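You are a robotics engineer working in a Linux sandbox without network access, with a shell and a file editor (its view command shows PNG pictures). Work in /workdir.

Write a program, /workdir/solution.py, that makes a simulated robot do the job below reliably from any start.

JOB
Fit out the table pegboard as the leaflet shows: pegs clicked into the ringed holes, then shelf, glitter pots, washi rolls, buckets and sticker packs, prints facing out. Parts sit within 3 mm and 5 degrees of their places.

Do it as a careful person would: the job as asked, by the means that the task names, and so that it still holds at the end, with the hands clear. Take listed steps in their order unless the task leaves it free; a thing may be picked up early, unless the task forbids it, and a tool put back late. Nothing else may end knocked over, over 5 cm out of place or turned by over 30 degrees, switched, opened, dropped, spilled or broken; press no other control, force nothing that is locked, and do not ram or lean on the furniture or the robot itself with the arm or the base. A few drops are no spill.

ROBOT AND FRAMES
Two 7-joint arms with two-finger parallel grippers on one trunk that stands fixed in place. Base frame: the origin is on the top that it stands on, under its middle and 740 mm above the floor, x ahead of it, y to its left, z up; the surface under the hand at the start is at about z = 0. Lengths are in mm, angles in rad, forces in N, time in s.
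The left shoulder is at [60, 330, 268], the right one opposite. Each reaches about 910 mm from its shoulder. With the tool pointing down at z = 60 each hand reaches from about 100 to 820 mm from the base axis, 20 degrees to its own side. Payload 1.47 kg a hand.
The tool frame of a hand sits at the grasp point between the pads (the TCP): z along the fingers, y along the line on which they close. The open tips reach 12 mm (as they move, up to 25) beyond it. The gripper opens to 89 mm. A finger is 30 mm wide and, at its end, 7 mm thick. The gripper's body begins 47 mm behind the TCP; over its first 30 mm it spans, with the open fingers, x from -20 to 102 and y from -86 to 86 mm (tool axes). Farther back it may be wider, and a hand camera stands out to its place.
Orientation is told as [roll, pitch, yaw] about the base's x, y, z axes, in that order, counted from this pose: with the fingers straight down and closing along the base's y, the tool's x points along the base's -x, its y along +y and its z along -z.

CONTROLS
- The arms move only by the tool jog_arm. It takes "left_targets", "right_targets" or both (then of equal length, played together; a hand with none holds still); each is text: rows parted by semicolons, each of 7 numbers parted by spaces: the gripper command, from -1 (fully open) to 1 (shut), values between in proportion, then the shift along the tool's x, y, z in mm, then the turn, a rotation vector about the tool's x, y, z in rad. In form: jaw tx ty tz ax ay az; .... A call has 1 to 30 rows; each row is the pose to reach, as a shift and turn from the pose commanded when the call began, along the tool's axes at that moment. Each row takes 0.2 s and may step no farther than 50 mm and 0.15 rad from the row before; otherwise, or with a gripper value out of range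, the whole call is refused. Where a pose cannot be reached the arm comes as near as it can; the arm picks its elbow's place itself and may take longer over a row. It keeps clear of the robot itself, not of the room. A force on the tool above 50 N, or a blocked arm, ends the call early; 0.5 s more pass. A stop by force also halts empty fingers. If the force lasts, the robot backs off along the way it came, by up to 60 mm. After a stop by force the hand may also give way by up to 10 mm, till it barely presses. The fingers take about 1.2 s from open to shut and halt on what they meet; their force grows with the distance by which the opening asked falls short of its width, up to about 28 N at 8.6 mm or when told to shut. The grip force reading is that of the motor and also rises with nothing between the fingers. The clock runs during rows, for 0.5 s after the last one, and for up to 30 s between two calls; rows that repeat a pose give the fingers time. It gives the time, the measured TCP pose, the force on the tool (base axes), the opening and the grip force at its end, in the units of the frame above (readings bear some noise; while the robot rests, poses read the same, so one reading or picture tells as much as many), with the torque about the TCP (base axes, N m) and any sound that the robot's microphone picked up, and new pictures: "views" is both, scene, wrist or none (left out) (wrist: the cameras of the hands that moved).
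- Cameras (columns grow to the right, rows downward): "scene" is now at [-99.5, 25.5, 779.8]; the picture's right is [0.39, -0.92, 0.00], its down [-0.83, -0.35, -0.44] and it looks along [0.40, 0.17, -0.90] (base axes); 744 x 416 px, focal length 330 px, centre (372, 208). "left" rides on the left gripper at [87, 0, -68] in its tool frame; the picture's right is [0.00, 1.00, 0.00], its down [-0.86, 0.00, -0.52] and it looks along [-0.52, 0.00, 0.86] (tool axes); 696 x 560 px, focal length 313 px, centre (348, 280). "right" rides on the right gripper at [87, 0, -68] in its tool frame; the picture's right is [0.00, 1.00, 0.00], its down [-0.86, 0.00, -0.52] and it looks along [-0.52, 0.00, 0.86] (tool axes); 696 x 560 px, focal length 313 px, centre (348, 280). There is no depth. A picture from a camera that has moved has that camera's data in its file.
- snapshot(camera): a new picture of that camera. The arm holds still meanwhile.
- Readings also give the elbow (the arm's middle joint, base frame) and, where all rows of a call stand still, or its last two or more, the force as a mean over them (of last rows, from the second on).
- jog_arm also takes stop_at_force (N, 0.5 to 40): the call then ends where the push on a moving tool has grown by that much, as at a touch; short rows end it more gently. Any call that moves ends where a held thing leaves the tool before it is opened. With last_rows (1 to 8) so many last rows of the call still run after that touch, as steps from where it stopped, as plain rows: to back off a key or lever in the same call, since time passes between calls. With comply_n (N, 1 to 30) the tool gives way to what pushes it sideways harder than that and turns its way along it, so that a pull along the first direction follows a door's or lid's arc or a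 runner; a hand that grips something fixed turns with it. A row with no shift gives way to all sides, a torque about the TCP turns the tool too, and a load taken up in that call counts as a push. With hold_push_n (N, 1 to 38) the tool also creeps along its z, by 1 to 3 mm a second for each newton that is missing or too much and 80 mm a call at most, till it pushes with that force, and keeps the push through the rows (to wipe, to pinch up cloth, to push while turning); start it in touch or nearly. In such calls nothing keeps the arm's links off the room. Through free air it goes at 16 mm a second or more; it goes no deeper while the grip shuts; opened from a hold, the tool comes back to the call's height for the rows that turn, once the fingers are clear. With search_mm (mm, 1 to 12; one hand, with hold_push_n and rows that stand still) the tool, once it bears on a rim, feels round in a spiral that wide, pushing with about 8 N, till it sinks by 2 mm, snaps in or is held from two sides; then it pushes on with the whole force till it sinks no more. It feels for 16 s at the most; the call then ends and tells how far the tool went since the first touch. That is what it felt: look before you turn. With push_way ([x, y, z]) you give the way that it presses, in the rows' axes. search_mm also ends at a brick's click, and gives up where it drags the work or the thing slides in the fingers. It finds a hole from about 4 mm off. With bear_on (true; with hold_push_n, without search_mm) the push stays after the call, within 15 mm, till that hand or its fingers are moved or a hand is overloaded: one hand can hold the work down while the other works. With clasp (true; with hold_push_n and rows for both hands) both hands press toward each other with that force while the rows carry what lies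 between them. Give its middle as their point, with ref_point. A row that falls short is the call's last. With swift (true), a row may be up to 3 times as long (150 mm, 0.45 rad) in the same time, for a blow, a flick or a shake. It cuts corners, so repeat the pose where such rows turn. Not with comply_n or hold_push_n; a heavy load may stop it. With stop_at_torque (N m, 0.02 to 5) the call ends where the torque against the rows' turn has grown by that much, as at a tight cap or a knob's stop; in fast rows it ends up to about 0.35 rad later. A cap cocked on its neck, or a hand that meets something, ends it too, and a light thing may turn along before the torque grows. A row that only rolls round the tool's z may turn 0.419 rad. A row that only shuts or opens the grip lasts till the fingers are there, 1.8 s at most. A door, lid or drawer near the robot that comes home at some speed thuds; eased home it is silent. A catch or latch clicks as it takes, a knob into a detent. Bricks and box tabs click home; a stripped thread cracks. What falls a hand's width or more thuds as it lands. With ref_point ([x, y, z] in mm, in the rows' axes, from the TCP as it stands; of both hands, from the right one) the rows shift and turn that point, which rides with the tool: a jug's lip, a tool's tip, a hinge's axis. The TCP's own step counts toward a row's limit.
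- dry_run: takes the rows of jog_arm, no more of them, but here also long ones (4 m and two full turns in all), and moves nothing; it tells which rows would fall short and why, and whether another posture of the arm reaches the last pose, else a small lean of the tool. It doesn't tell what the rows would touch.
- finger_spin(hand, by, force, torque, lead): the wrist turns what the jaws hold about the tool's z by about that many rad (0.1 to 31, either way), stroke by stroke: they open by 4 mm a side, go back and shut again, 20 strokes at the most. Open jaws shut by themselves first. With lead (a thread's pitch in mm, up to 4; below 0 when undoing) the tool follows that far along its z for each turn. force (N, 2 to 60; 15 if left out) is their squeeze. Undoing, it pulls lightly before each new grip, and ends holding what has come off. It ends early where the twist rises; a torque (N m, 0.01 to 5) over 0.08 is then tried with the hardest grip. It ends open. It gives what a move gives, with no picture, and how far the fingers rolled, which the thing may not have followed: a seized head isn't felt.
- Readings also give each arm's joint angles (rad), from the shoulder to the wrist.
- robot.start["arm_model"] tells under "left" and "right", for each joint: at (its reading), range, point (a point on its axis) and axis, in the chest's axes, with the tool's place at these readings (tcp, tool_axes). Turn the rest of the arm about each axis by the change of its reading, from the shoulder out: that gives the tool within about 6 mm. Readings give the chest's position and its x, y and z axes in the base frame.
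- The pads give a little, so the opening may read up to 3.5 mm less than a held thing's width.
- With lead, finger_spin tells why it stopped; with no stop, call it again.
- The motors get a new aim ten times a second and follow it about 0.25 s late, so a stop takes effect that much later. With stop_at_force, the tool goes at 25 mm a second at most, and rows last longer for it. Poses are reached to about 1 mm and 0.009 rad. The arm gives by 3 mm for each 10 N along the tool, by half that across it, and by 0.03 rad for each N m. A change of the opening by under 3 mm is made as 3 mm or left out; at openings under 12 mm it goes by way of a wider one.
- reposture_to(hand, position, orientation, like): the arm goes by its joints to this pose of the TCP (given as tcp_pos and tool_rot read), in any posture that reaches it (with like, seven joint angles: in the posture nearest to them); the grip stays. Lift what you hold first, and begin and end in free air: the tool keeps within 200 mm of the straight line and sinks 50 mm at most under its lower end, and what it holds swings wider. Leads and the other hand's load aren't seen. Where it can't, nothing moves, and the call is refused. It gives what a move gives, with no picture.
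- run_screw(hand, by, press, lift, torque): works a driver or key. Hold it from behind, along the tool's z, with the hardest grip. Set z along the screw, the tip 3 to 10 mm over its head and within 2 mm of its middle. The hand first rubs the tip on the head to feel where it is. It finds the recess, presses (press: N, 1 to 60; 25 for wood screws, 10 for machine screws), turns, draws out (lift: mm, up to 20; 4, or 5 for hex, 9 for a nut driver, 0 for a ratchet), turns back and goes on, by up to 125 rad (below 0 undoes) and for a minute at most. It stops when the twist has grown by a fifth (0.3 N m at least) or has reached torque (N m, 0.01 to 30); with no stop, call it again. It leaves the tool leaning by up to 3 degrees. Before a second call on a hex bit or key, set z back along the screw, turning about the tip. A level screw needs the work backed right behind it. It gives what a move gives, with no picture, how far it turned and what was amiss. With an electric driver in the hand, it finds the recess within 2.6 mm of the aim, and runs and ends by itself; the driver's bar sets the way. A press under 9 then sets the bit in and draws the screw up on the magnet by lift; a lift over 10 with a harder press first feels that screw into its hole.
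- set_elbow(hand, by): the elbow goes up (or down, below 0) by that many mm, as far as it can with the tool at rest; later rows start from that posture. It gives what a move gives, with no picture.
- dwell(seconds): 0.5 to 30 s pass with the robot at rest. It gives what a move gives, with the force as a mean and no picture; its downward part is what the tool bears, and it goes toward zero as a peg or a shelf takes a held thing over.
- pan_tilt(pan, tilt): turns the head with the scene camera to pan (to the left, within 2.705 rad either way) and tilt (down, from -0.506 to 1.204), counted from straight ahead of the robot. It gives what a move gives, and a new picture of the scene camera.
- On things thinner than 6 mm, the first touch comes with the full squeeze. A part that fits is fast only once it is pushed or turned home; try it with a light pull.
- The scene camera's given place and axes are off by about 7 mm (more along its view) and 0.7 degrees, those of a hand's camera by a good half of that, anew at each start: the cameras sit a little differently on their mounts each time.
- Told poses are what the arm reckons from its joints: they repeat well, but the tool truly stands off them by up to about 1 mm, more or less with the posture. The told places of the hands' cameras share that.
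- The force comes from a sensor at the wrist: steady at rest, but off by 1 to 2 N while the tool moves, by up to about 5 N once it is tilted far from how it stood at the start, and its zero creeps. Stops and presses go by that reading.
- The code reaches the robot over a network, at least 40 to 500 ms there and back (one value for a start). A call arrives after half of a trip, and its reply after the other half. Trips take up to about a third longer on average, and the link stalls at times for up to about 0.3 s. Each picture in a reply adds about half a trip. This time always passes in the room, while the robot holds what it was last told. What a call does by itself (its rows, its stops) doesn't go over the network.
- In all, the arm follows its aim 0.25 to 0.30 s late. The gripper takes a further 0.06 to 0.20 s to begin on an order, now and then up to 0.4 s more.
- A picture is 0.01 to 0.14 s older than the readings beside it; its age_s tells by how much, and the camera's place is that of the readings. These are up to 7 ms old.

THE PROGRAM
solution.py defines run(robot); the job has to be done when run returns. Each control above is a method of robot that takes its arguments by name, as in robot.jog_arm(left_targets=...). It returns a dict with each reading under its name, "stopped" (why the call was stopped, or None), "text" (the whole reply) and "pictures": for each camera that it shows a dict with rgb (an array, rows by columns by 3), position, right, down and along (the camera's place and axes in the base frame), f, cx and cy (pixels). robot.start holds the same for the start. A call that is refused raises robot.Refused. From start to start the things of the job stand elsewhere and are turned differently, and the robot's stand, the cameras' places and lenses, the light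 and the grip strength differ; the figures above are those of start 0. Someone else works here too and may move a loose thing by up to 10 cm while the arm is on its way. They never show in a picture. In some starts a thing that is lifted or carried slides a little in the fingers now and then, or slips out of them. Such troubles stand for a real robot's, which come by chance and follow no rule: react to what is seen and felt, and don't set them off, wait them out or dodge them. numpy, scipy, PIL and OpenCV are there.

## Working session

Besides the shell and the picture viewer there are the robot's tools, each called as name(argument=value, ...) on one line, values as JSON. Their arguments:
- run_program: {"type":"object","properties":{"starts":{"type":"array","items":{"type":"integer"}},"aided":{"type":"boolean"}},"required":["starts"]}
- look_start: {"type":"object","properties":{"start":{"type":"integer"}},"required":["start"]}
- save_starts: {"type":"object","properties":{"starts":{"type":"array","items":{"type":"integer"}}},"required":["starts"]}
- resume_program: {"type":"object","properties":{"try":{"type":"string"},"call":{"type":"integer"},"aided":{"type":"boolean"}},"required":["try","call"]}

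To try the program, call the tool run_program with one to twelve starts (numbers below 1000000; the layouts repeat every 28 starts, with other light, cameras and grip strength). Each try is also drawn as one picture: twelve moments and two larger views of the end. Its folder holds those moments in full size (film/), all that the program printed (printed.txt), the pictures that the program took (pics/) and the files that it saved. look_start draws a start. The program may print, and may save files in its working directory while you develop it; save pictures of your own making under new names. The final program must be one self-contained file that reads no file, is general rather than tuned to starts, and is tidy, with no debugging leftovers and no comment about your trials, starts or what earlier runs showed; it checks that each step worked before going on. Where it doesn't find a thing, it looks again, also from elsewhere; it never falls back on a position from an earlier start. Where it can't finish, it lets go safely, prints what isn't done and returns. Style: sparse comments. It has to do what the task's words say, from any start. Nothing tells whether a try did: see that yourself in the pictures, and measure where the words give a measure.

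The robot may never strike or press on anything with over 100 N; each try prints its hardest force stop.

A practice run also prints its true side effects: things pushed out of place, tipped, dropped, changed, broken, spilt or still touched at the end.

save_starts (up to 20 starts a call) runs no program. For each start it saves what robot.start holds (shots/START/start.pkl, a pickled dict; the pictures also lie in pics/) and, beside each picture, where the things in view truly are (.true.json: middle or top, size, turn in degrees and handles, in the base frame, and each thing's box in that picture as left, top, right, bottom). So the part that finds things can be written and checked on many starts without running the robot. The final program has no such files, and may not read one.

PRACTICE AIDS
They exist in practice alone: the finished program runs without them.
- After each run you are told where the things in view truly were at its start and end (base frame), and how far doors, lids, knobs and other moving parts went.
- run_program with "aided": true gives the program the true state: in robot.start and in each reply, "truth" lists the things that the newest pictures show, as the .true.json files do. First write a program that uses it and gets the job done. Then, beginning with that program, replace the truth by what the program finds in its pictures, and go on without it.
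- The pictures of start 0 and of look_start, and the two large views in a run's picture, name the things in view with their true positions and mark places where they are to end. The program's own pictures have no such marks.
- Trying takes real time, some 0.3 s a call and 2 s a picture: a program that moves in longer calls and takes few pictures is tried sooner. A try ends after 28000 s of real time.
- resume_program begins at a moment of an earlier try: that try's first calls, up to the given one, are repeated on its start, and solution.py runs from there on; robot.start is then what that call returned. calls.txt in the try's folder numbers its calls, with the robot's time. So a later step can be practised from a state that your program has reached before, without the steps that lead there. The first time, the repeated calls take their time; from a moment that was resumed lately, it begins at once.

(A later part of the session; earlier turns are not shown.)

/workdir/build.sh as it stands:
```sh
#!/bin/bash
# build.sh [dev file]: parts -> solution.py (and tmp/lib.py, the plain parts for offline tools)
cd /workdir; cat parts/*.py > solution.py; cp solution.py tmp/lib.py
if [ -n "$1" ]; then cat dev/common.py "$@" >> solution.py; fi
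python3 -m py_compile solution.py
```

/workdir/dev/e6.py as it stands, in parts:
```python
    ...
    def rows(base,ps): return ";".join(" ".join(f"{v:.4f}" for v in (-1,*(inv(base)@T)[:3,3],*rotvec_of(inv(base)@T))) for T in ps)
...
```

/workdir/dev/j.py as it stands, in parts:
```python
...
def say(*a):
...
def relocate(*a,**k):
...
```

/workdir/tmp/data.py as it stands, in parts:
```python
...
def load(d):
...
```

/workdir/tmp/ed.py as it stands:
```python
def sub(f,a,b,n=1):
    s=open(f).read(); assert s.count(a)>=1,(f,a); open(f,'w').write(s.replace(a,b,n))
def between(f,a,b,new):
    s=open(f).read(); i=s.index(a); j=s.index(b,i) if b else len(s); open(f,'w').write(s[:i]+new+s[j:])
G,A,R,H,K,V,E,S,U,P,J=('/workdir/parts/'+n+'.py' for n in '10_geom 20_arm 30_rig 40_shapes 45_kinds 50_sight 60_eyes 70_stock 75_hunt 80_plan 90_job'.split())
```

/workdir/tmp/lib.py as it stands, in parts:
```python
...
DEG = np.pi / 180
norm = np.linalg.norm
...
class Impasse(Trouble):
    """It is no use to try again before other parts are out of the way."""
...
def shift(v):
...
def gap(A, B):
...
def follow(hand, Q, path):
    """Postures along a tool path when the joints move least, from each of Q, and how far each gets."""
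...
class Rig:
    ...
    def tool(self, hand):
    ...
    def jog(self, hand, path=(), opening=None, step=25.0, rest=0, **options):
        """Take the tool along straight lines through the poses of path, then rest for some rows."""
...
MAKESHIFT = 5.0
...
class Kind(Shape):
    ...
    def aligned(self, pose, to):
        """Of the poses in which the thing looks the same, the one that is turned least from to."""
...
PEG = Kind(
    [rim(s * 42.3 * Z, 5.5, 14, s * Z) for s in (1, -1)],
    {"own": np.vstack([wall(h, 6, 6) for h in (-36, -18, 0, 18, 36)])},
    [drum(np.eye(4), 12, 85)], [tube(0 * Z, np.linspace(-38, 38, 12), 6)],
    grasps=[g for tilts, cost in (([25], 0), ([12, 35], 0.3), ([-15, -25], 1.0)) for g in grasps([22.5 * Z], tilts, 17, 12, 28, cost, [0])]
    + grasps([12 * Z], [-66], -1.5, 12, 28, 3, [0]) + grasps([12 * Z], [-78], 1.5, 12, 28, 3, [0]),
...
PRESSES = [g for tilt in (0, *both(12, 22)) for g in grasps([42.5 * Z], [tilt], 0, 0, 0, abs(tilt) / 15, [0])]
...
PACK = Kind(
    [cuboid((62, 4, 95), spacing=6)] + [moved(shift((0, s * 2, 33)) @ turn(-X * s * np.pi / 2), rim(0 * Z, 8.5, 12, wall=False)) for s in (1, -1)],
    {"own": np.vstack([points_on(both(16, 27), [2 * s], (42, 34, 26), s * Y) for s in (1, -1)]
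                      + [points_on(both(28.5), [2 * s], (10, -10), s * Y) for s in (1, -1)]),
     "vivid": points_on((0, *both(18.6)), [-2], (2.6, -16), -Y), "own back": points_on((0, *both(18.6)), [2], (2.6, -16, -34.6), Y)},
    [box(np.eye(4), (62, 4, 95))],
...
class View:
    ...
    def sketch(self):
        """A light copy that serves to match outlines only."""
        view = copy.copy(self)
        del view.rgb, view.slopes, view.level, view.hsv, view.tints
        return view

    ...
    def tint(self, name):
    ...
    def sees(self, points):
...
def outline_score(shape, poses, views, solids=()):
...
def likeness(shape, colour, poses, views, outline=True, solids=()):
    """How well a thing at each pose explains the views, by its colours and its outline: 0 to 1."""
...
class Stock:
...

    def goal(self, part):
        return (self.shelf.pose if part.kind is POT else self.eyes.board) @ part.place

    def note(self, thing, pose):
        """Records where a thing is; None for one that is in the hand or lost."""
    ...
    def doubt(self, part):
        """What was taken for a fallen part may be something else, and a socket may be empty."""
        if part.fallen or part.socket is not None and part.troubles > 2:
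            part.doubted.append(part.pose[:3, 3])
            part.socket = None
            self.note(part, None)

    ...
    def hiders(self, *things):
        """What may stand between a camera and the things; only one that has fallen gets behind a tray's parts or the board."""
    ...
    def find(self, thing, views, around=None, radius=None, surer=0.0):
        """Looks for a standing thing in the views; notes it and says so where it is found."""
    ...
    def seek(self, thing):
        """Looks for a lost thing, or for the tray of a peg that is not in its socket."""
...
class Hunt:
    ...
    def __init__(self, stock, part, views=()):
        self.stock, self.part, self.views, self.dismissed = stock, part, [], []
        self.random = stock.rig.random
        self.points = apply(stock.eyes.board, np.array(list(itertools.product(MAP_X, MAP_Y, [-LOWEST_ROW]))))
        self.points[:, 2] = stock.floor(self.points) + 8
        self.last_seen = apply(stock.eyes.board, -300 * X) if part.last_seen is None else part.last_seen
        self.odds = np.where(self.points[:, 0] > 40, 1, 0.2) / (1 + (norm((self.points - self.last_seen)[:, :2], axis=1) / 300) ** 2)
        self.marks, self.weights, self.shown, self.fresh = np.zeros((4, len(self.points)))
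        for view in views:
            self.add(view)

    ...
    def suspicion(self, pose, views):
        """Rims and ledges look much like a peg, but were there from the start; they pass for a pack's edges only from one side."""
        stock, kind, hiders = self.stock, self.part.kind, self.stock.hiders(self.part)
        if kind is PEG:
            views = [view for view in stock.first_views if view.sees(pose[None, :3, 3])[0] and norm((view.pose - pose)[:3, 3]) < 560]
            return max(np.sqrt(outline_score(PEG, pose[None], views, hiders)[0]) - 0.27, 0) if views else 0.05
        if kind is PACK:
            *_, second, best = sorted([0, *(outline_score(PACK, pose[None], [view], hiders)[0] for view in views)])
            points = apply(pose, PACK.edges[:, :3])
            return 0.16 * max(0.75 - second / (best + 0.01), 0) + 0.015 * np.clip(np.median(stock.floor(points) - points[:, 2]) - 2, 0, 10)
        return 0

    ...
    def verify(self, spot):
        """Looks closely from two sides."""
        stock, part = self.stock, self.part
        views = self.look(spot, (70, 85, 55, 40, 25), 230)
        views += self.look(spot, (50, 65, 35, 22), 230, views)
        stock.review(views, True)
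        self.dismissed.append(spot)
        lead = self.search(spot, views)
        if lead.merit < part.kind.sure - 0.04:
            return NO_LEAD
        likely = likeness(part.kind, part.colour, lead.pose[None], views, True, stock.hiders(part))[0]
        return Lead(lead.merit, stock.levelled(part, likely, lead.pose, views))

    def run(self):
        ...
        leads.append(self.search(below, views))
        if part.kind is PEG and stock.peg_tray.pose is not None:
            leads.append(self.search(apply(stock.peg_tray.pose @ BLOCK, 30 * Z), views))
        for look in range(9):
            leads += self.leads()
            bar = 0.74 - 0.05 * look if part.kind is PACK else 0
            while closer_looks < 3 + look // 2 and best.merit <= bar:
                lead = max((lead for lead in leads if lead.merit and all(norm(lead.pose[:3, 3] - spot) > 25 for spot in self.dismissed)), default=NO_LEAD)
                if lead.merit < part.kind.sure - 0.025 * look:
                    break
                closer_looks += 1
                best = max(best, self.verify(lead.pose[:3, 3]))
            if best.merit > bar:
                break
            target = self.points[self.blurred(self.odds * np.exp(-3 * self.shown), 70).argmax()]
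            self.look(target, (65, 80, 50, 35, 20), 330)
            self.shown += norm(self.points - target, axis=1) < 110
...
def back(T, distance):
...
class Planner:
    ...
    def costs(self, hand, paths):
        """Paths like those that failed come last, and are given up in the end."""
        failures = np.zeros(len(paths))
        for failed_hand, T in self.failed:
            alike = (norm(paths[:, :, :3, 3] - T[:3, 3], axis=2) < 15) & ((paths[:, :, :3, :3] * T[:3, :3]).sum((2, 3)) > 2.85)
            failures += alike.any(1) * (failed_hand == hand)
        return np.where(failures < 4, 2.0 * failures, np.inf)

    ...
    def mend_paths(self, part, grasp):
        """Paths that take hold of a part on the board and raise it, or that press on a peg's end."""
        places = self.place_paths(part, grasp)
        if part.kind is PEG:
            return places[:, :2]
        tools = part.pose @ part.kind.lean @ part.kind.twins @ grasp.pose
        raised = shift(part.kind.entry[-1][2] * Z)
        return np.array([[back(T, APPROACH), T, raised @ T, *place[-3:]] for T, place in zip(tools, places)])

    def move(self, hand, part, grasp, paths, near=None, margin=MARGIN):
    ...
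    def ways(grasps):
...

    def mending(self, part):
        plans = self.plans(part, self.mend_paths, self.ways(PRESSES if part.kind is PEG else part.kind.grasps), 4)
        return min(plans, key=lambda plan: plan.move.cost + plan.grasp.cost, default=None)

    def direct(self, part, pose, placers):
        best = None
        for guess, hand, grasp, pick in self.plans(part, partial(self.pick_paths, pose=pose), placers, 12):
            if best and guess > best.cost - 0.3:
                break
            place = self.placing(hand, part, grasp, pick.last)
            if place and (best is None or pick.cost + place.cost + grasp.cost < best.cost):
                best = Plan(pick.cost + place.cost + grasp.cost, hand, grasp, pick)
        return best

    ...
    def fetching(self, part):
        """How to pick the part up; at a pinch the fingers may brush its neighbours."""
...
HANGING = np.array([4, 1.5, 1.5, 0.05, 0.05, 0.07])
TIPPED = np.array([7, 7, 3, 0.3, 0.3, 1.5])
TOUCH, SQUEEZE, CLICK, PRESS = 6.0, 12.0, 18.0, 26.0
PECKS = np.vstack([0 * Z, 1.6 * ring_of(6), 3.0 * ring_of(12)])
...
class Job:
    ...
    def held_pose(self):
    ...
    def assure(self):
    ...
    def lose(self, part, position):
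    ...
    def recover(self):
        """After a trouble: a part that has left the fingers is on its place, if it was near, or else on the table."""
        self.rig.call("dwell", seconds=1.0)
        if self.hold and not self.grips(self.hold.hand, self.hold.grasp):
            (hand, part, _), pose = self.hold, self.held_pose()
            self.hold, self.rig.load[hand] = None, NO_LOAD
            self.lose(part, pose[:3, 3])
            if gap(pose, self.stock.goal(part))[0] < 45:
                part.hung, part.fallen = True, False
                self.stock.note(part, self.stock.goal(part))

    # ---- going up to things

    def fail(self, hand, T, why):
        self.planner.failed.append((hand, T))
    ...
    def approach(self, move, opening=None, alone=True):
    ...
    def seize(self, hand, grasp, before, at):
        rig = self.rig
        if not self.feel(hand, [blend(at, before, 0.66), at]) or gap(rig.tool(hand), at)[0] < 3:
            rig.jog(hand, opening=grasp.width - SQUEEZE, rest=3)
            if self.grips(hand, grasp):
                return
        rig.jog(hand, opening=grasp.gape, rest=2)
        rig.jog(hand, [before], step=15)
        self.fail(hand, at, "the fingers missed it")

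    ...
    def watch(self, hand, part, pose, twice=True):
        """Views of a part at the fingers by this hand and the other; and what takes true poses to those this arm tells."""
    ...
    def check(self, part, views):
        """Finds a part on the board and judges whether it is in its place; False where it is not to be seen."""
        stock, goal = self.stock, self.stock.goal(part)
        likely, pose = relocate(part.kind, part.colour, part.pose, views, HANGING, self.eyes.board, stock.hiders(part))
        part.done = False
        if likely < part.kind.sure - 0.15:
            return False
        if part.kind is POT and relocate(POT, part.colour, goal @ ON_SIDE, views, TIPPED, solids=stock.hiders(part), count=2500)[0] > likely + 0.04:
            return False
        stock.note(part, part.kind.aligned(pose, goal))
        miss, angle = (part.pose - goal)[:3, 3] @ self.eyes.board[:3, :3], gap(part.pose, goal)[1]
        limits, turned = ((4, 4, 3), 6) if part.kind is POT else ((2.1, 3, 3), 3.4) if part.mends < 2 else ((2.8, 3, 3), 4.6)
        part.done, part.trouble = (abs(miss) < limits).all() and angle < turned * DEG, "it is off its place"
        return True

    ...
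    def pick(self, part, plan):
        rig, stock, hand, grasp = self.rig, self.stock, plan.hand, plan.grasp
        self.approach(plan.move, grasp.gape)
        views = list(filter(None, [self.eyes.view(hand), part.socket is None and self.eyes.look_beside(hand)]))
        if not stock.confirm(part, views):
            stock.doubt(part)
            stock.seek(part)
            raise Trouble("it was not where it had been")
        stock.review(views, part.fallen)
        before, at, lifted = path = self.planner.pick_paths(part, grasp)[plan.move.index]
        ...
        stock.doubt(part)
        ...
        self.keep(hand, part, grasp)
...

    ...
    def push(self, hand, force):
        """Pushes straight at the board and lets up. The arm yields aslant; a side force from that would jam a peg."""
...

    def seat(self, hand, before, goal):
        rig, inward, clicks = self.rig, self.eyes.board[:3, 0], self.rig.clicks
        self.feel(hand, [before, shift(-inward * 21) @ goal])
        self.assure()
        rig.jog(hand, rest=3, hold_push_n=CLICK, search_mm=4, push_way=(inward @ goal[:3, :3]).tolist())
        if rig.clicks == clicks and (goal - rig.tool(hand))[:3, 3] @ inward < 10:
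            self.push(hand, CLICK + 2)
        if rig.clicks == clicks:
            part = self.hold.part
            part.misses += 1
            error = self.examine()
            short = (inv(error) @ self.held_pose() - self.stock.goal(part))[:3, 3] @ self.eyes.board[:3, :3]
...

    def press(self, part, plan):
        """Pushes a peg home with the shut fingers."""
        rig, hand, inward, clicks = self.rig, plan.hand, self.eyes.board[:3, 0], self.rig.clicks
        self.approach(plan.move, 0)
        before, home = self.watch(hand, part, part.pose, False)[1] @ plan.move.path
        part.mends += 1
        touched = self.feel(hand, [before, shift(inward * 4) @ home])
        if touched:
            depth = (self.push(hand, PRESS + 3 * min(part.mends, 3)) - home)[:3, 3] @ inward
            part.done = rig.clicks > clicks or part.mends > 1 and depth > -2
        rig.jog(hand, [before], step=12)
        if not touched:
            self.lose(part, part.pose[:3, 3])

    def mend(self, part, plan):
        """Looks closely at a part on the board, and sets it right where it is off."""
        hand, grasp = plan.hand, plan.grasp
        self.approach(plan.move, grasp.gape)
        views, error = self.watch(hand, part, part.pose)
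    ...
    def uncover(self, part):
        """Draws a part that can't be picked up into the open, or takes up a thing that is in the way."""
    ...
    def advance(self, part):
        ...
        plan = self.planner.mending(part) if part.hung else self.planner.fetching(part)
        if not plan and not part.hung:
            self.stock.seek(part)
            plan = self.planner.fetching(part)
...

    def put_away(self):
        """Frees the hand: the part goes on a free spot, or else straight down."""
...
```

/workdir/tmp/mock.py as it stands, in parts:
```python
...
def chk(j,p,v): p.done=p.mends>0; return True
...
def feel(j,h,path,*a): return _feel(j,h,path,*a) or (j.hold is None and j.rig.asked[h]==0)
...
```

```bash
cd /workdir && cat > tmp/e.py <<'EOF'
from ed import *
sub(V,'''        """A light copy that serves to match outlines only."""
        view = copy.copy(self)
        del view.rgb, view.slopes, view.level, view.hsv, view.tints
''','''        """A light copy that serves to match wooden things only."""
        view = copy.copy(self)
        view.tints = {"wood": self.tint("wood")}
        del view.rgb, view.slopes, view.level, view.hsv
''')
sub(U,"max(np.sqrt(outline_score(PEG, pose[None], views, hiders)[0]) - 0.27, 0) if views","max(likeness(PEG, \"wood\", pose[None], views, True, hiders)[0] - 0.27, 0) if views")
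sub(U,"        self.random = stock.rig.random\n","        self.random, self.enough = stock.rig.random, part.kind.sure - 0.045 * part.searches\n")
sub(U,"if lead.merit < part.kind.sure - 0.04:","if lead.merit < self.enough - 0.04:")
sub(U,"if lead.merit < part.kind.sure - 0.025 * look:","if lead.merit < self.enough - 0.025 * look:")

sub(S,'''    def goal(self, part):
''','''    def pressable(self, part):
        """Whether a peg stands straight in its hole, and has not just been pressed twice in vain."""
        return part.kind is PEG and part.mends % 3 < 2 and gap(part.pose, self.goal(part))[1] < 5 * DEG

    def goal(self, part):
''')
sub(S,'''        """What was taken for a fallen part may be something else, and a socket may be empty."""
        if part.fallen or part.socket is not None and part.troubles > 2:''','''        """What was taken for a fallen or troublesome part may be something else, and a socket may be empty."""
        if part.fallen or part.troubles > 2:''')

sub(P,"failures += alike.any(1) * (failed_hand == hand)","failures += alike.any(1) * (1 if failed_hand == hand else 0.5)")
sub(P,'''        if part.kind is PEG:
            return places[:, :2]''','''        if not grasp.width:
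            return places[:, :2]''')
sub(P,"raised = shift(part.kind.entry[-1][2] * Z)","raised = shift(self.stock.eyes.board[:3, :3] @ part.kind.entry[-1])")
sub(P,"take hold of a part on the board and raise it, or","take hold of a part on the board and free it, or")
between(P,"    def mending(self, part):","    def direct(",'''    def mending(self, part):
        for grasps in (PRESSES * int(self.stock.pressable(part)), part.kind.grasps):
            plans = list(self.plans(part, self.mend_paths, self.ways(grasps), 4))
            if plans:
                return min(plans, key=lambda plan: plan.move.cost + plan.grasp.cost)
        return None

''')

sub(J,"TIPPED = ","DROOPING = np.array([6, 3, 4, 0.1, 0.1, 0.1])\nTIPPED = ")
sub(J,"TOUCH, SQUEEZE, CLICK, PRESS = 6.0, 12.0, 18.0, 26.0","TOUCH, SQUEEZE, NUDGE, CLICK, PRESS = 6.0, 12.0, 9.0, 18.0, 26.0")
sub(J,'''            (hand, part, _), pose = self.hold, self.held_pose()''','''            (hand, part, grasp), pose = self.hold, self.held_pose()''')
sub(J,'''                self.stock.note(part, self.stock.goal(part))

    # ---- going''','''                self.stock.note(part, self.stock.goal(part))
                self.rig.jog(hand, opening=grasp.gape, rest=2)
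                self.feel(hand, [back(self.rig.tool(hand), 40)])

    # ---- going''')
sub(J,"or gap(rig.tool(hand), at)[0] < 3:\n","or gap(rig.tool(hand), at)[0] < (3 if grasp.cost < MAKESHIFT else 5):\n")
sub(J,'''        likely, pose = relocate(part.kind, part.colour, part.pose, views, HANGING, self.eyes.board, stock.hiders(part))
''','''        spread = DROOPING if part.kind is PEG else HANGING
        likely, pose = relocate(part.kind, part.colour, part.pose, views, spread, self.eyes.board, stock.hiders(part))
''')
sub(J,'''        stock.note(part, part.kind.aligned(pose, goal))
        miss,''','''        stock.note(part, part.kind.aligned(pose, goal))
        if part.kind is PEG:
            return True
        miss,''')
sub(J,'''"""Finds a part on the board and judges whether it is in its place; False where it is not to be seen."""''','''"""Finds a part on the board and, save for a peg, judges whether it is in its place; False where it is not to be seen."""''')
sub(J,'''            stock.doubt(part)
            stock.seek(part)
            raise''','''            if part.fallen or part.kind is PEG or not stock.find(part, views, part.pose[:3, 3], 130, 0.08):
                stock.doubt(part)
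                stock.seek(part)
            raise''')
between(J,"    def seat(self","        if rig.clicks == clicks:\n            part = self.hold.part",'''    def seat(self, hand, before, goal):
        """Finds the hole and clicks the peg in; one that is held from the side would slip, and is only set in."""
        rig, inward, clicks = self.rig, self.eyes.board[:3, 0], self.rig.clicks
        force = CLICK if inward @ goal[:3, 2] > 0.6 else NUDGE
        self.feel(hand, [before, shift(-inward * 21) @ goal])
        self.assure()
        rig.jog(hand, rest=3, hold_push_n=force, search_mm=4, push_way=(inward @ goal[:3, :3]).tolist())
        self.assure()
        if rig.clicks == clicks and 0 < (goal - rig.tool(hand))[:3, 3] @ inward < 10:
            self.push(hand, force + 2)
''')
between(J,"    def press(self","    def mend(self",'''    def press(self, part, plan):
        """Pushes a peg home with the shut fingers."""
        rig, hand, board, clicks = self.rig, plan.hand, self.eyes.board[:3, :3], self.rig.clicks
        self.approach(plan.move, 0)
        views, error = self.watch(hand, part, part.pose)
        if self.check(part, views) and not self.stock.pressable(part):
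            return
        before, home = error @ plan.move.path
        part.mends += 1
        touched = self.feel(hand, [before, shift(board[:, 0] * 4) @ home])
        if touched:
            depth, *aside = (self.push(hand, PRESS + 3 * min(part.mends, 3)) - home)[:3, 3] @ board
            part.done = rig.clicks > clicks or part.mends > 1 and -2 < depth < 3 and norm(aside) < 5
        rig.jog(hand, [before], step=12)
        if not touched:
            self.lose(part, part.pose[:3, 3])

''')
between(J,"        if not plan and not part.hung:\n","    def put_away",'''        if not plan and not part.hung and not part.fallen:
            return self.stock.seek(part)
        if not plan and not part.hung and part.shifts < 8:
            return self.uncover(part)
        if not plan:
            raise Impasse("the hands can't get at it")
        return (self.pick if not part.hung else self.mend if plan.grasp.width else self.press)(part, plan)

''')
EOF
cd tmp && python e.py && cd .. && ./build.sh dev/j.py && cat tmp/mock.py | head -60
```

```text
import sys,os,pickle,time; sys.path.insert(0,'tmp'); sys.path.insert(0,'.')
n=int(sys.argv[1]); kinds=sys.argv[2].split(',')
import sv
rig0,eyes0,S0=sv.world(n); st=pickle.load(open(f'shots/{n}/start.pkl','rb'))
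os.chdir('tmp/mock'); exec(open('../../solution.py').read())
class Robot:
    class Refused(Exception): pass
    def __init__(s):
        s.q={h:np.array(st[h+'_joint angles']) for h in HANDS}; s.w=dict.fromkeys(HANDS,89.); s.t=0; s.start={**st,**s.read()}
        s.cam={h:eyes0.told[h] for h in HANDS}; s.start['pictures']={**st['pictures'],**{h:s.pic(h) for h in HANDS}}
    def read(s,text=''):
        r=dict(time=s.t,stopped=None,text=text)
        for h in HANDS:
            T=links(h,s.q[h])[3]; r.update({h+'_tcp_pos':T[:3,3].round(1).tolist(),h+'_tool_rot':Rotation.from_matrix(T[:3,:3]@LEVEL_TOOL).as_euler('xyz').tolist(),h+'_joint angles':s.q[h].round(3).tolist(),h+'_opening':s.w[h],h+'_contact_force':[0,0,0]})
        return r
    def pic(s,h):
        T=links(h,s.q[h])[3]@s.cam[h]; return {**st['pictures'][h],'position':T[:3,3],'right':T[:3,0],'along':T[:3,2]}
    def jog_arm(s,**a):
        for h in HANDS:
            if h+'_targets' in a:
                rows=np.array([r.split() for r in a[h+'_targets'].split(';')],float); T=links(h,s.q[h])[3]
                assert len(rows)<=30; d=np.diff(np.vstack([0*rows[:1],rows]),axis=0); assert norm(d[:,1:4],axis=1).max()<50
                s.q[h]=follow(h,s.q[h][None],line([T]+[T@nudge(r[1:]) for r in rows],15,.05))[0][0,-1]; s.w[h]=(1-rows[-1,0])*44.5; s.t+=.2*len(rows)+.7
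        return s.read('heard: snap' if 'hold_push_n' in a and np.random.rand()<.6 else '')
    def reposture_to(s,hand,position,orientation,like): s.q[hand]=np.array(like); s.t+=3; return s.read()
    def dwell(s,seconds): s.t+=seconds; return s.read()
    def snapshot(s,camera): return dict(pictures={camera:s.pic(camera)},text='')
def survey(S):
    S.eyes.put_board(eyes0.board)
    for t,u in zip([*S.trays,*S.parts],[*S0.trays,*S0.parts]): S.note(t,u.pose)
    for p in S.parts:
        if p.pose is None or not any(k in p.name for k in kinds): p.socket=None; p.hung=p.done=True; S.note(p,S.goal(p) if p.kind is PEG else None)
Stock.survey=survey
def keepstate(cls,name,result):
    f=getattr(cls,name)
    def g(self,*a):
        j=JOBS[0]; s=state(j); f(self,*a); restore(j,s); return result(self,*a)
    setattr(cls,name,g)
keepstate(Stock,'confirm',lambda *a:True); keepstate(Stock,'review',lambda *a:None); keepstate(Job,'measure',lambda *a:None)
def chk(j,p,v): p.done=p.mends>0; return True
keepstate(Job,'check',chk)
Job.grips=lambda *a:True; Eyes.sight=lambda *a,**k:None
_seat=Job.seat
_feel=Job.feel
def feel(j,h,path,*a): return _feel(j,h,path,*a) or (j.hold is None and j.rig.asked[h]==0)
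Job.feel=feel
dump=lambda *a,**k:None
def _sk(S,t): raise KeyboardInterrupt
Stock.seek=_sk
Stock.find=lambda *a:False
Job.inspect=(lambda f:lambda j:([setattr(p,'done',False) or setattr(p,'needs',[j.stock.peg_tray]) for p in j.stock.parts if p.pose is None],f(j)))(Job.inspect)
run(Robot())
```

```bash
cd /workdir && cat > tmp/e.py <<'EOF'
from ed import *
between(J,"        if not plan and not part.hung and not part.fallen:\n","        if not plan and not part.hung and part.shifts",'''        if not plan and not part.hung and not part.fallen:
            self.stock.seek(part)
            plan = self.planner.fetching(part)
''')
EOF
cd tmp && python e.py && cd .. && ./build.sh dev/j.py && export OMP_NUM_THREADS=1 && timeout 400 python tmp/mock.py 4 'peg 1,peg 2,peg 3,peg 4,star pack' 2>&1 | tail -8; grep ">>>" tmp/mock/log.txt | cut -c1-150 | head -70; python - <<'EOF'
import pickle,glob,numpy as np
for f in glob.glob('tmp/pg3_*.pkl'):
    for x in pickle.load(open(f,'rb')):
        s=max(np.sqrt(max(x['oout'],0)*max(x['ocol'],0))-.27,0)
        print(x['s'],f"{x['v']:10}",x['pose'][:3,3].round(),f"d{x['d']:.0f} log {x['log']:.2f} wary {x['wary']:.2f} L {x['L']:.2f} oo {x['oout']:.2f} oc {x['ocol']:.2f} new {x['wary']-s:.2f}")
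EOF
```

```text
Not done: pink pot (what it rests on is not in place).
Not done: blue pot (what it rests on is not in place).
Not done: black roll (what it rests on is not in place).
Not done: pink roll (what it rests on is not in place).
Not done: teal roll (what it rests on is not in place).
Not done: teal bucket (what it rests on is not in place).
Not done: red bucket (what it rests on is not in place).
Not done: dot pack (what it rests on is not in place).
>>> pick peg 1 t0 #0 left cost 2.4 g0
>>>   confirm v0l False L0.15 moved [0. 0. 0.] no truth
>>>  place t24 #12 cost 1.8
>>>   slid v1l True L0.16 arm [0. 0. 0.] no truth
>>>   measure v2l,3r L0.01 slide [-0. -0. -0.  0.  0.  0.] arm [0. 0. 0.] w 0.0 no truth
>>>   seat 1 [-21.  -0.   0.] [0 0 0]
>>> pick peg 2 t60 #30 left cost 2.2 g0
>>>   confirm v4l False L0.18 moved [0. 0. 0.] no truth
>>>  place t75 #39 cost 1.4
>>>   slid v5l True L0.15 arm [0. 0. 0.] no truth
>>>   measure v6l,7r L0.01 slide [-0. -0. -0.  0.  0. -0.] arm [0. 0. 0.] w 0.0 no truth
>>>   seat 1 [-21.  -0.  -0.] [0 0 0]
>>> pick peg 3 t101 #55 right cost 2.0 g0
>>>   confirm v8r False L0.11 moved [0. 0. 0.] no truth
>>>  place t132 #68 cost 1.3
>>>   slid v9r False L0.01 arm [0. 0. 0.] no truth
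>>>   measure v10r,11l L0.16 slide [-0.  0. -0.  0.  0.  0.] arm [0. 0. 0.] w 0.0 no truth
>>>   !trouble the hole was not found back_out
>>>  place t159 #84 cost 0.1
>>>   measure v12r,13l L0.16 slide [-0. -0. -0.  0.  0.  0.] arm [0. 0. 0.] w 0.0 no truth
>>>   measure v14r,15l L0.16 slide [-0.  0. -0.  0. -0.  0.] arm [0. 0. 0.] w 0.0 no truth
>>>   !trouble the hole was not found back_out
>>>  place t191 #104 cost 0.1
>>>   measure v16r,17l L0.16 slide [-0.  0. -0.  0.  0. -0.] arm [0. 0. 0.] w 0.0 no truth
>>>   measure v18r,19l L0.16 slide [-0. -0. -0.  0.  0. -0.] arm [0. 0. 0.] w 0.0 no truth
>>>   !trouble the hole was not found back_out
>>>  place t222 #124 cost 0.1
>>>   measure v20r,21l L0.16 slide [-0.  0. -0. -0. -0.  0.] arm [0. 0. 0.] w 0.0 no truth
>>>   seat 1 [-20.9  -0.    0. ] [0 0 0]
>>> pick peg 4 t248 #138 right cost 2.5 g2
>>>   confirm v22r False L0.08 moved [0. 0. 0.] no truth
>>>  place t275 #150 cost 1.3
>>>   slid v23r False L0.01 arm [0. 0. 0.] no truth
>>>   measure v24r,25l L0.02 slide [-0. -0. -0. -0.  0.  0.] arm [0. 0. 0.] w 0.0 no truth
>>>   !trouble the hole was not found back_out
>>>  place t299 #164 cost 0.7
>>>   measure v26r,27l L0.03 slide [-0.  0. -0.  0.  0. -0.] arm [0. 0. 0.] w 0.0 no truth
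>>>   seat 1 [-20.9   0.    0. ] [0 0 0]
>>> pick star pack t335 #180 right cost 2.8 g0
>>>   confirm v28r,29r False L0.17 moved [0. 0. 0.] no truth
>>>    search [ 494. -522.] v28r,29r 0.56 [ 551. -563.   49.] no truth
>>>    search [ 238. -514.] v28r,29r 0.39 [ 288. -548.   45.] no truth
>>>    search [ 494. -274.] v28r,29r 0.41 [ 541. -313.   57.] no truth
>>>  place t365 #196 cost 1.6
>>>   measure v30r,31l L0.07 slide [ 0. -0. -0. -0.  0.  0.] arm [0. 0. 0.] w 0.0 no truth
>>>   check star pack v32r,33l False L0.08 done False off [0. 0. 0. 0. 0. 0.] no truth
>>> mend star pack t400 #218 right cost 1.6 g0
>>>   check star pack v34r,35l False L0.15 done False off [0. 0. 0. 0. 0. 0.] no truth
>>>   measure v36r,37l L0.15 slide [ 0.  0. -0. -0. -0. -0.] arm [0. 0. 0.] w 0.0 no truth
>>>   check star pack v38r,39l False L0.16 done False off [0. 0. 0. 0. 0. 0.] no truth
>>> inspect t449 #251
>>>   check star pack v42r,43r False L0.04 done False off [0. 0. 0. 0. 0. 0.] no truth
>>> END 505.50000000000006 cpu 38 rss 285 board [ 576. -170.  100.] ['shelf', 'gold pot', 'pink pot', 'blue pot', 'black roll', 'pink roll', 'teal rol
209 15l,16l    [481. 452.  17.] d21 log 0.80 wary 0.79 L 0.81 oo 0.04 oc 0.56 new 0.79
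209 20l,21l    [409. 414.  16.] d51 log 0.70 wary 0.72 L 0.74 oo 0.10 oc 0.13 new 0.72
209 28l,29l    [330. 166.   6.] d54 log 0.78 wary 0.78 L 0.78 oo 0.00 oc 0.63 new 0.78
209 41l,42l    [501.  13.  15.] d36 log 0.74 wary 0.72 L 0.75 oo 0.04 oc 0.68 new 0.72
209 56l,57l    [486. 462.  14.] d11 log 0.62 wary 0.67 L 0.71 oo 0.06 oc 0.62 new 0.67
211 14l,15l    [327. 671.   2.] d119 log 0.74 wary 0.70 L 0.71 oo 0.04 oc 0.04 new 0.70
211 25l,26l    [278. 194.   2.] d34 log 0.69 wary 0.65 L 0.66 oo 0.00 oc 0.01 new 0.65
211 38l,39l    [523. 364.   7.] d67 log 0.74 wary 0.74 L 0.75 oo 0.00 oc 0.03 new 0.74
211 44l,45l    [537. 363.   6.] d13 log 0.75 wary 0.78 L 0.78 oo 0.00 oc 0.06 new 0.78
211 50l,51l    [504. 367.   2.] d23 log 0.73 wary 0.73 L 0.76 oo 0.03 oc 0.08 new 0.73
211 66r,67r    [522. -73.  11.] d58 log 0.63 wary 0.76 L 0.77 oo 0.17 oc 0.23 new 0.76
211 71r,72r    [522. -73.  13.] d0 log 0.60 wary 0.74 L 0.74 oo 0.16 oc 0.24 new 0.74
211 83r,84r    [522. -73.  12.] d1 log 0.59 wary 0.76 L 0.76 oo 0.16 oc 0.24 new 0.76
211 93l,94l    [526. -70.  -2.] d7 log 0.61 wary 0.79 L 0.80 oo 0.18 oc 0.17 new 0.79
211 99r,100r   [522. -73.  15.] d4 log 0.56 wary 0.75 L 0.75 oo 0.18 oc 0.26 new 0.75
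211 102l,103l  [551. 318.  52.] d387 log 0.49 wary 0.48 L 0.48 oo 0.05 oc 0.24 new 0.48
211 107l,108l  [589. 126.  14.] d205 log 0.43 wary 0.40 L 0.40 oo 0.13 oc 0.31 new 0.40
211 111r,112r  [522. -73.  12.] d5 log 0.60 wary 0.78 L 0.79 oo 0.16 oc 0.25 new 0.78
211 123l,124l  [464. 546.  38.] d622 log 0.49 wary 0.55 L 0.56 oo 0.13 oc 0.60 new 0.54
211 126r,127r  [526. -73.  10.] d5 log 0.52 wary 0.78 L 0.79 oo 0.19 oc 0.31 new 0.78
211 129r,130r  [525. -74.  12.] d3 log 0.51 wary 0.77 L 0.77 oo 0.19 oc 0.29 new 0.77
212 17r,18r    [558. -91.  16.] d85 log 0.61 wary 0.73 L 0.73 oo 0.15 oc 0.03 new 0.73
212 22r,23r    [556. -90.  17.] d3 log 0.72 wary 0.79 L 0.80 oo 0.13 oc 0.02 new 0.79
212 34l,35l    [470. 511.  39.] d609 log 0.42 wary 0.47 L 0.49 oo 0.22 oc 0.37 new 0.45
212 38r,39r    [558. -89.  15.] d3 log 0.57 wary 0.68 L 0.69 oo 0.17 oc 0.05 new 0.68
212 41r,42r    [557. -90.  17.] d2 log 0.60 wary 0.71 L 0.71 oo 0.14 oc 0.02 new 0.71
212 53l,54l    [391. 527.  87.] d641 log 0.55 wary 0.54 L 0.59 oo 0.04 oc 0.15 new 0.54
212 58l,59l    [558. -91.  17.] d3 log 0.57 wary 0.75 L 0.75 oo 0.15 oc 0.03 new 0.75
212 63r,64r    [557. -80.  15.] d12 log 0.50 wary 0.57 L 0.58 oo 0.11 oc 0.03 new 0.57
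212 73l,74l    [492. 218.   6.] d15 log 0.74 wary 0.74 L 0.74 oo 0.00 oc 0.00 new 0.74
212 82l,83l    [559. 255.   5.] d105 log 0.73 wary 0.72 L 0.73 oo 0.03 oc 0.05 new 0.72
212 86l,87l    [559. 255.   6.] d0 log 0.77 wary 0.78 L 0.78 oo 0.03 oc 0.05 new 0.78
212 90l,91l    [539. 257.   7.] d66 log 0.76 wary 0.75 L 0.75 oo 0.00 oc 0.00 new 0.75
212 110r,111r  [558. -91.  16.] d2 log 0.58 wary 0.75 L 0.75 oo 0.14 oc 0.02 new 0.75
212 113l,114l  [560. -91.  15.] d0 log 0.55 wary 0.75 L 0.76 oo 0.18 oc 0.03 new 0.75
212 119r,120r  [-126.   89.   38.] d710 log 0.41 wary 0.39 L 0.40 oo -1.00 oc -1.00 new 0.39
212 121l,122l  [-62. 308.   0.] d740 log 0.43 wary 0.45 L 0.45 oo -1.00 oc -1.00 new 0.45
214 15r,16r    [ 446. -360.   18.] d31 log 0.77 wary 0.77 L 0.80 oo 0.06 oc 0.24 new 0.77
214 29l,30l    [266.  40.  30.] d18 log 0.66 wary 0.72 L 0.75 oo 0.16 oc 0.09 new 0.72
214 35l,36l    [255.  30.  60.] d13 log 0.62 wary 0.60 L 0.70 oo 0.03 oc 0.18 new 0.60
214 42l,43l    [397. 126.  71.] d172 log 0.48 wary 0.47 L 0.54 oo 0.11 oc 0.50 new 0.47
214 46r,47r    [ 522. -448.   58.] d544 log 0.50 wary 0.50 L 0.51 oo 0.06 oc 0.43 new 0.50
214 49l,50l    [332. 225.  63.] d212 log 0.44 wary 0.49 L 0.51 oo 0.06 oc 0.61 new 0.49
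214 51l,52l    [245.  40.  36.] d17 log 0.61 wary 0.60 L 0.73 oo 0.04 oc 0.45 new 0.60
214 60r,61r    [ 398. -242.    6.] d74 log 0.77 wary 0.77 L 0.78 oo 0.09 oc 0.01 new 0.77
215 15l,16l    [372. 479.  12.] d89 log 0.81 wary 0.82 L 0.84 oo 0.02 oc 0.47 new 0.82
215 31l,32l    [425. 184.  13.] d13 log 0.68 wary 0.70 L 0.74 oo 0.12 oc 0.02 new 0.70
215 35l,36l    [425. 185.  12.] d1 log 0.78 wary 0.85 L 0.85 oo 0.11 oc 0.01 new 0.85
215 57l,58l    [434. 168.  49.] d19 log 0.51 wary 0.54 L 0.55 oo 0.06 oc 0.32 new 0.54
215 67r,68r    [38. 45. 28.] d412 log 0.40 wary 0.47 L 0.48 oo 0.18 oc 0.90 new 0.34
215 69r,70r    [ 40. -29.  21.] d441 log 0.52 wary 0.54 L 0.54 oo 0.07 oc 0.06 new 0.54
215 73l,74l    [329. 649.  92.] d474 log 0.51 wary 0.54 L 0.57 oo 0.08 oc 0.93 new 0.54
215 77l,78l    [428. 188.  31.] d4 log 0.49 wary 0.56 L 0.61 oo 0.17 oc 0.24 new 0.56
215 83l,84l    [472. 762.   5.] d117 log 0.76 wary 0.75 L 0.76 oo 0.01 oc 0.56 new 0.75
215 98l,99l    [425. 185.  12.] d0 log 0.71 wary 0.85 L 0.85 oo 0.14 oc 0.04 new 0.85
215 104l,105l  [338. 183.   3.] d87 log 0.69 wary 0.67 L 0.67 oo 0.02 oc 0.01 new 0.67
215 108l,109l  [344. 156.  14.] d30 log 0.68 wary 0.68 L 0.68 oo 0.01 oc 0.01 new 0.68
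215 113l,114l  [343. 173.  13.] d16 log 0.65 wary 0.65 L 0.65 oo 0.02 oc 0.01 new 0.65
215 119l,120l  [358. 165.   6.] d18 log 0.64 wary 0.60 L 0.60 oo 0.02 oc 0.01 new 0.60
215 125l,126l  [374. 197.  12.] d34 log 0.77 wary 0.83 L 0.85 oo 0.11 oc 0.05 new 0.83
215 131l,132l  [345. 196.  24.] d29 log 0.64 wary 0.64 L 0.66 oo 0.02 oc 0.01 new 0.64
217 20r,21r    [ 516. -290.   17.] d56 log 0.54 wary 0.57 L 0.60 oo 0.10 oc 0.22 new 0.57
217 32l,33l    [590. 186.  15.] d463 log 0.51 wary 0.46 L 0.47 oo 0.14 oc 0.32 new 0.46
217 38r,39r    [ 601. -275.  109.] d134 log 0.50 wary 0.62 L 0.62 oo 0.15 oc 0.20 new 0.62
217 45r,46r    [ 488. -190.   17.] d17 log 0.72 wary 0.72 L 0.78 oo 0.06 oc 0.09 new 0.72
217 49r,50r    [ 488. -190.   18.] d1 log 0.70 wary 0.70 L 0.76 oo 0.06 oc 0.09 new 0.70
217 63r,64r    [ 514. -289.   12.] d537 log 0.68 wary 0.67 L 0.69 oo 0.05 oc 0.14 new 0.67
217 67r,68r    [ 514. -289.   13.] d1 log 0.71 wary 0.70 L 0.74 oo 0.06 oc 0.16 new 0.70
217 71r,72r    [ 510. -283.   10.] d19 log 0.69 wary 0.71 L 0.73 oo 0.07 oc 0.12 new 0.71
217 75r,76r    [ 511. -282.   11.] d1 log 0.71 wary 0.71 L 0.74 oo 0.08 oc 0.11 new 0.71
217 79r,80r    [ 515. -288.   11.] d31 log 0.64 wary 0.63 L 0.65 oo 0.06 oc 0.11 new 0.63
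217 83r,84r    [ 514. -287.   11.] d1 log 0.66 wary 0.64 L 0.66 oo 0.05 oc 0.11 new 0.64
217 87r,88r    [ 510. -280.    9.] d18 log 0.71 wary 0.72 L 0.75 oo 0.06 oc 0.10 new 0.72
217 91r,92r    [ 511. -280.   11.] d4 log 0.72 wary 0.72 L 0.74 oo 0.06 oc 0.10 new 0.72
217 95r,96r    [ 516. -273.    9.] d76 log 0.69 wary 0.68 L 0.69 oo 0.06 oc 0.09 new 0.68
217 99r,100r   [ 514. -275.   12.] d7 log 0.72 wary 0.71 L 0.74 oo 0.06 oc 0.07 new 0.71
217 125l,126l  [485. 309.   3.] d570 log 0.66 wary 0.70 L 0.72 oo 0.12 oc 0.33 new 0.70
219 14l,15l    [283. 656.  12.] d50 log 0.76 wary 0.78 L 0.79 oo 0.11 oc 0.17 new 0.78
219 32r,33r    [524.  57.  16.] d26 log 0.65 wary 0.73 L 0.73 oo 0.11 oc 0.29 new 0.73
219 36r,37r    [525.  59.  16.] d3 log 0.57 wary 0.65 L 0.65 oo 0.12 oc 0.30 new 0.65
219 48r,49r    [525.  59.  17.] d2 log 0.60 wary 0.68 L 0.68 oo 0.13 oc 0.31 new 0.68
219 52r,53r    [534.  68.  20.] d21 log 0.66 wary 0.63 L 0.64 oo 0.07 oc 0.36 new 0.63
219 56r,57r    [533.  75.  16.] d5 log 0.68 wary 0.69 L 0.69 oo 0.03 oc 0.27 new 0.69
219 62r,63r    [534.  67.  18.] d8 log 0.61 wary 0.63 L 0.63 oo 0.08 oc 0.35 new 0.63
219 78l,79l    [410. 558.  22.] d182 log 0.45 wary 0.67 L 0.68 oo 0.13 oc 0.96 new 0.59
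219 85r,86r    [548.  40.  57.] d363 log 0.41 wary 0.49 L 0.49 oo 0.13 oc 0.56 new 0.49
219 90l,91l    [410. 558.  24.] d182 log 0.52 wary 0.62 L 0.64 oo 0.14 oc 0.96 new 0.52
219 112l,113l  [391. 632.  27.] d256 log 0.53 wary 0.41 L 0.42 oo 0.04 oc 0.97 new 0.41
219 117l,118l  [381. 669.  28.] d295 log 0.50 wary 0.51 L 0.52 oo 0.14 oc 0.69 new 0.46
219 120l,121l  [401. 653.  62.] d272 log 0.55 wary 0.53 L 0.56 oo 0.16 oc 0.94 new 0.42
219 123l,124l  [273. 716.  85.] d390 log 0.44 wary 0.40 L 0.44 oo 0.00 oc 0.02 new 0.40
219 135l,136l  [364. 574.  60.] d221 log 0.52 wary 0.39 L 0.47 oo 0.23 oc 0.97 new 0.19
219 140l,141l  [427. 931.  56.] d536 log 0.43 wary 0.45 L 0.45 oo -1.00 oc -1.00 new 0.45
220 15l,16l    [481. 229.   2.] d65 log 0.78 wary 0.78 L 0.78 oo 0.03 oc 0.09 new 0.78
220 19l,20l    [480. 232.  13.] d3 log 0.73 wary 0.73 L 0.74 oo 0.02 oc 0.09 new 0.73
220 25l,26l    [478. 234.   5.] d3 log 0.73 wary 0.74 L 0.75 oo 0.04 oc 0.08 new 0.74
220 36l,37l    [281. 130.  14.] d86 log 0.79 wary 0.81 L 0.81 oo 0.01 oc 0.01 new 0.81
220 42l,43l    [315.  88.  13.] d51 log 0.79 wary 0.71 L 0.72 oo 0.02 oc 0.01 new 0.71
220 59l,60l    [385. 342.   1.] d72 log 0.76 wary 0.70 L 0.71 oo 0.00 oc 0.04 new 0.70
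224 15r,16r    [ 493. -168.   13.] d35 log 0.62 wary 0.73 L 0.76 oo 0.20 oc 0.13 new 0.73
224 25l,26l    [484. -64.  19.] d19 log 0.73 wary 0.74 L 0.79 oo 0.05 oc 0.02 new 0.74
224 31l,32l    [484. -71.  19.] d8 log 0.70 wary 0.73 L 0.78 oo 0.03 oc 0.06 new 0.73
224 49r,50r    [466. -22.  15.] d65 log 0.68 wary 0.71 L 0.75 oo 0.11 oc 0.13 new 0.71
228 15l,16l    [ 498. -102.    7.] d1 log 0.75 wary 0.74 L 0.74 oo 0.00 oc 0.02 new 0.74
228 28r,29r    [ 526. -273.    5.] d93 log 0.73 wary 0.72 L 0.73 oo 0.00 oc 0.07 new 0.72
228 43r,44r    [ 488. -472.   14.] d18 log 0.52 wary 0.68 L 0.70 oo 0.21 oc 0.48 new 0.63
228 52r,53r    [ 575. -115.   17.] d350 log 0.40 wary 0.42 L 0.43 oo 0.10 oc 0.62 new 0.42
228 54r,55r    [384. -68.  14.] d404 log 0.43 wary 0.55 L 0.63 oo 0.13 oc 0.20 new 0.55
228 59l,60l    [368. 152.  74.] d622 log 0.50 wary 0.50 L 0.52 oo 0.12 oc 0.91 new 0.44
228 63r,64r    [ 489. -472.   10.] d17 log 0.56 wary 0.74 L 0.78 oo 0.23 oc 0.62 new 0.64
228 69r,70r    [ 489. -472.   12.] d18 log 0.55 wary 0.75 L 0.78 oo 0.23 oc 0.61 new 0.65
228 74r,75r    [579. -51.   5.] d413 log 0.49 wary 0.49 L 0.50 oo 0.06 oc 0.69 new 0.49
228 76r,77r    [ 588. -271.   13.] d207 log 0.43 wary 0.43 L 0.44 oo 0.15 oc 0.49 new 0.43
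228 79r,80r    [335. 111.  64.] d590 log 0.45 wary 0.50 L 0.52 oo 0.10 oc 0.95 new 0.47
228 82r,83r    [ 593. -242.    6.] d235 log 0.44 wary 0.46 L 0.47 oo 0.15 oc 0.67 new 0.41
228 93r,94r    [ 489. -473.   19.] d19 log 0.45 wary 0.59 L 0.60 oo 0.16 oc 0.67 new 0.53
228 104r,105r  [ 489. -472.   12.] d17 log 0.54 wary 0.71 L 0.76 oo 0.22 oc 0.60 new 0.62
228 106l,107l  [347. 163.  70.] d637 log 0.43 wary 0.54 L 0.59 oo 0.27 oc 0.83 new 0.35
228 109r,110r  [ 530. -374.   62.] d89 log 0.52 wary 0.54 L 0.55 oo 0.06 oc 0.35 new 0.54
```

```bash
cd /workdir && cat > tmp/e.py <<'EOF'
from ed import *
between(U,"        if kind is PEG:\n            views = [view for view in stock.first_views","        if kind is PACK:",'''        if kind is PEG:
            views = [view for view in stock.first_views if view.sees(pose[None, :3, 3])[0] and norm((view.pose - pose)[:3, 3]) < 560]
            far = 0.04 * min(norm((pose[:3, 3] - self.last_seen)[:2]) / 300, 1)
            return far + (max(likeness(PEG, "wood", pose[None], views, True, hiders)[0] - 0.27, 0) if views else 0.05)
''')
sub('/workdir/tmp/mock.py',"                s.q[h]=follow(","                if 'search_mm' in a: rows[:,1:4]+=16*np.array(a['push_way'])\n                s.q[h]=follow(")
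sub('/workdir/tmp/mock.py',"np.random.rand()<.6","np.random.rand()<float(os.environ.get('PC',.6))")
sub('/workdir/tmp/mock.py',"def chk(j,p,v): p.done=p.mends>0; return True","def chk(j,p,v): p.done=p.mends>0 and p.kind is not PEG; return True")
EOF
cd tmp && python e.py && cd .. && ./build.sh dev/j.py && export OMP_NUM_THREADS=1 && PC=0.1 timeout 400 python tmp/mock.py 4 'peg 1,peg 9' 2>&1 | grep -v "what it rests"| tail -8; grep ">>>" tmp/mock/log.txt | cut -c1-130 | grep -v "measure\|slid" | head -50
```

```text
>>> pick peg 1 t0 #0 left cost 2.3 g0
>>>   confirm v0l False L0.13 moved [0. 0. 0.] no truth
>>>  place t25 #12 cost 1.8
>>>   seat 0 [-4.9 -0.   0. ] [0 0 0]
>>> press peg 1 t83 #40 left cost 0.8 ?
>>>   check peg 1 v6l,7r False L0.12 done False off [0. 0. 0. 0. 0. 0.] no truth
>>>   press False True
>>> press peg 1 t114 #55 left cost 0.6 ?
>>>   check peg 1 v8l,9r False L0.12 done False off [0. 0. 0. 0. 0. 0.] no truth
>>>   press True True
>>> pick peg 9 t143 #70 right cost 3.2 g0
>>>   confirm v10r False L0.12 moved [0. 0. 0.] no truth
>>>  place t167 #81 cost 2.3
>>>   seat 1 [-5. -0.  0.] [0 0 0]
>>> inspect t194 #94
>>> END 245.99999999999997 cpu 10 rss 280 board [ 576. -170.  100.] ['shelf', 'gold pot', 'pink pot', 'blue pot', 'black roll', 'p
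```

```bash
cd /workdir && cat > dev/weak.py <<'EOF'

_seat0=Job.seat; WEAK={'peg 2':0,'peg 6':2}
def _weak(j,hand,before,goal):
    global CLICK
    p=j.hold.part
    if p.name not in WEAK: return _seat0(j,hand,before,goal)
    p.mends=WEAK.pop(p.name); CLICK=NUDGE; say('  WEAK',p.name)
    try: _seat0(j,hand,before,goal)
    finally: CLICK=18.0
Job.seat=_weak
EOF
./build.sh dev/j.py dev/weak.py && free -m | head -2
```

```text
               total        used        free      shared  buff/cache   available
Mem:            3984         383        3423          13         432        3601
```

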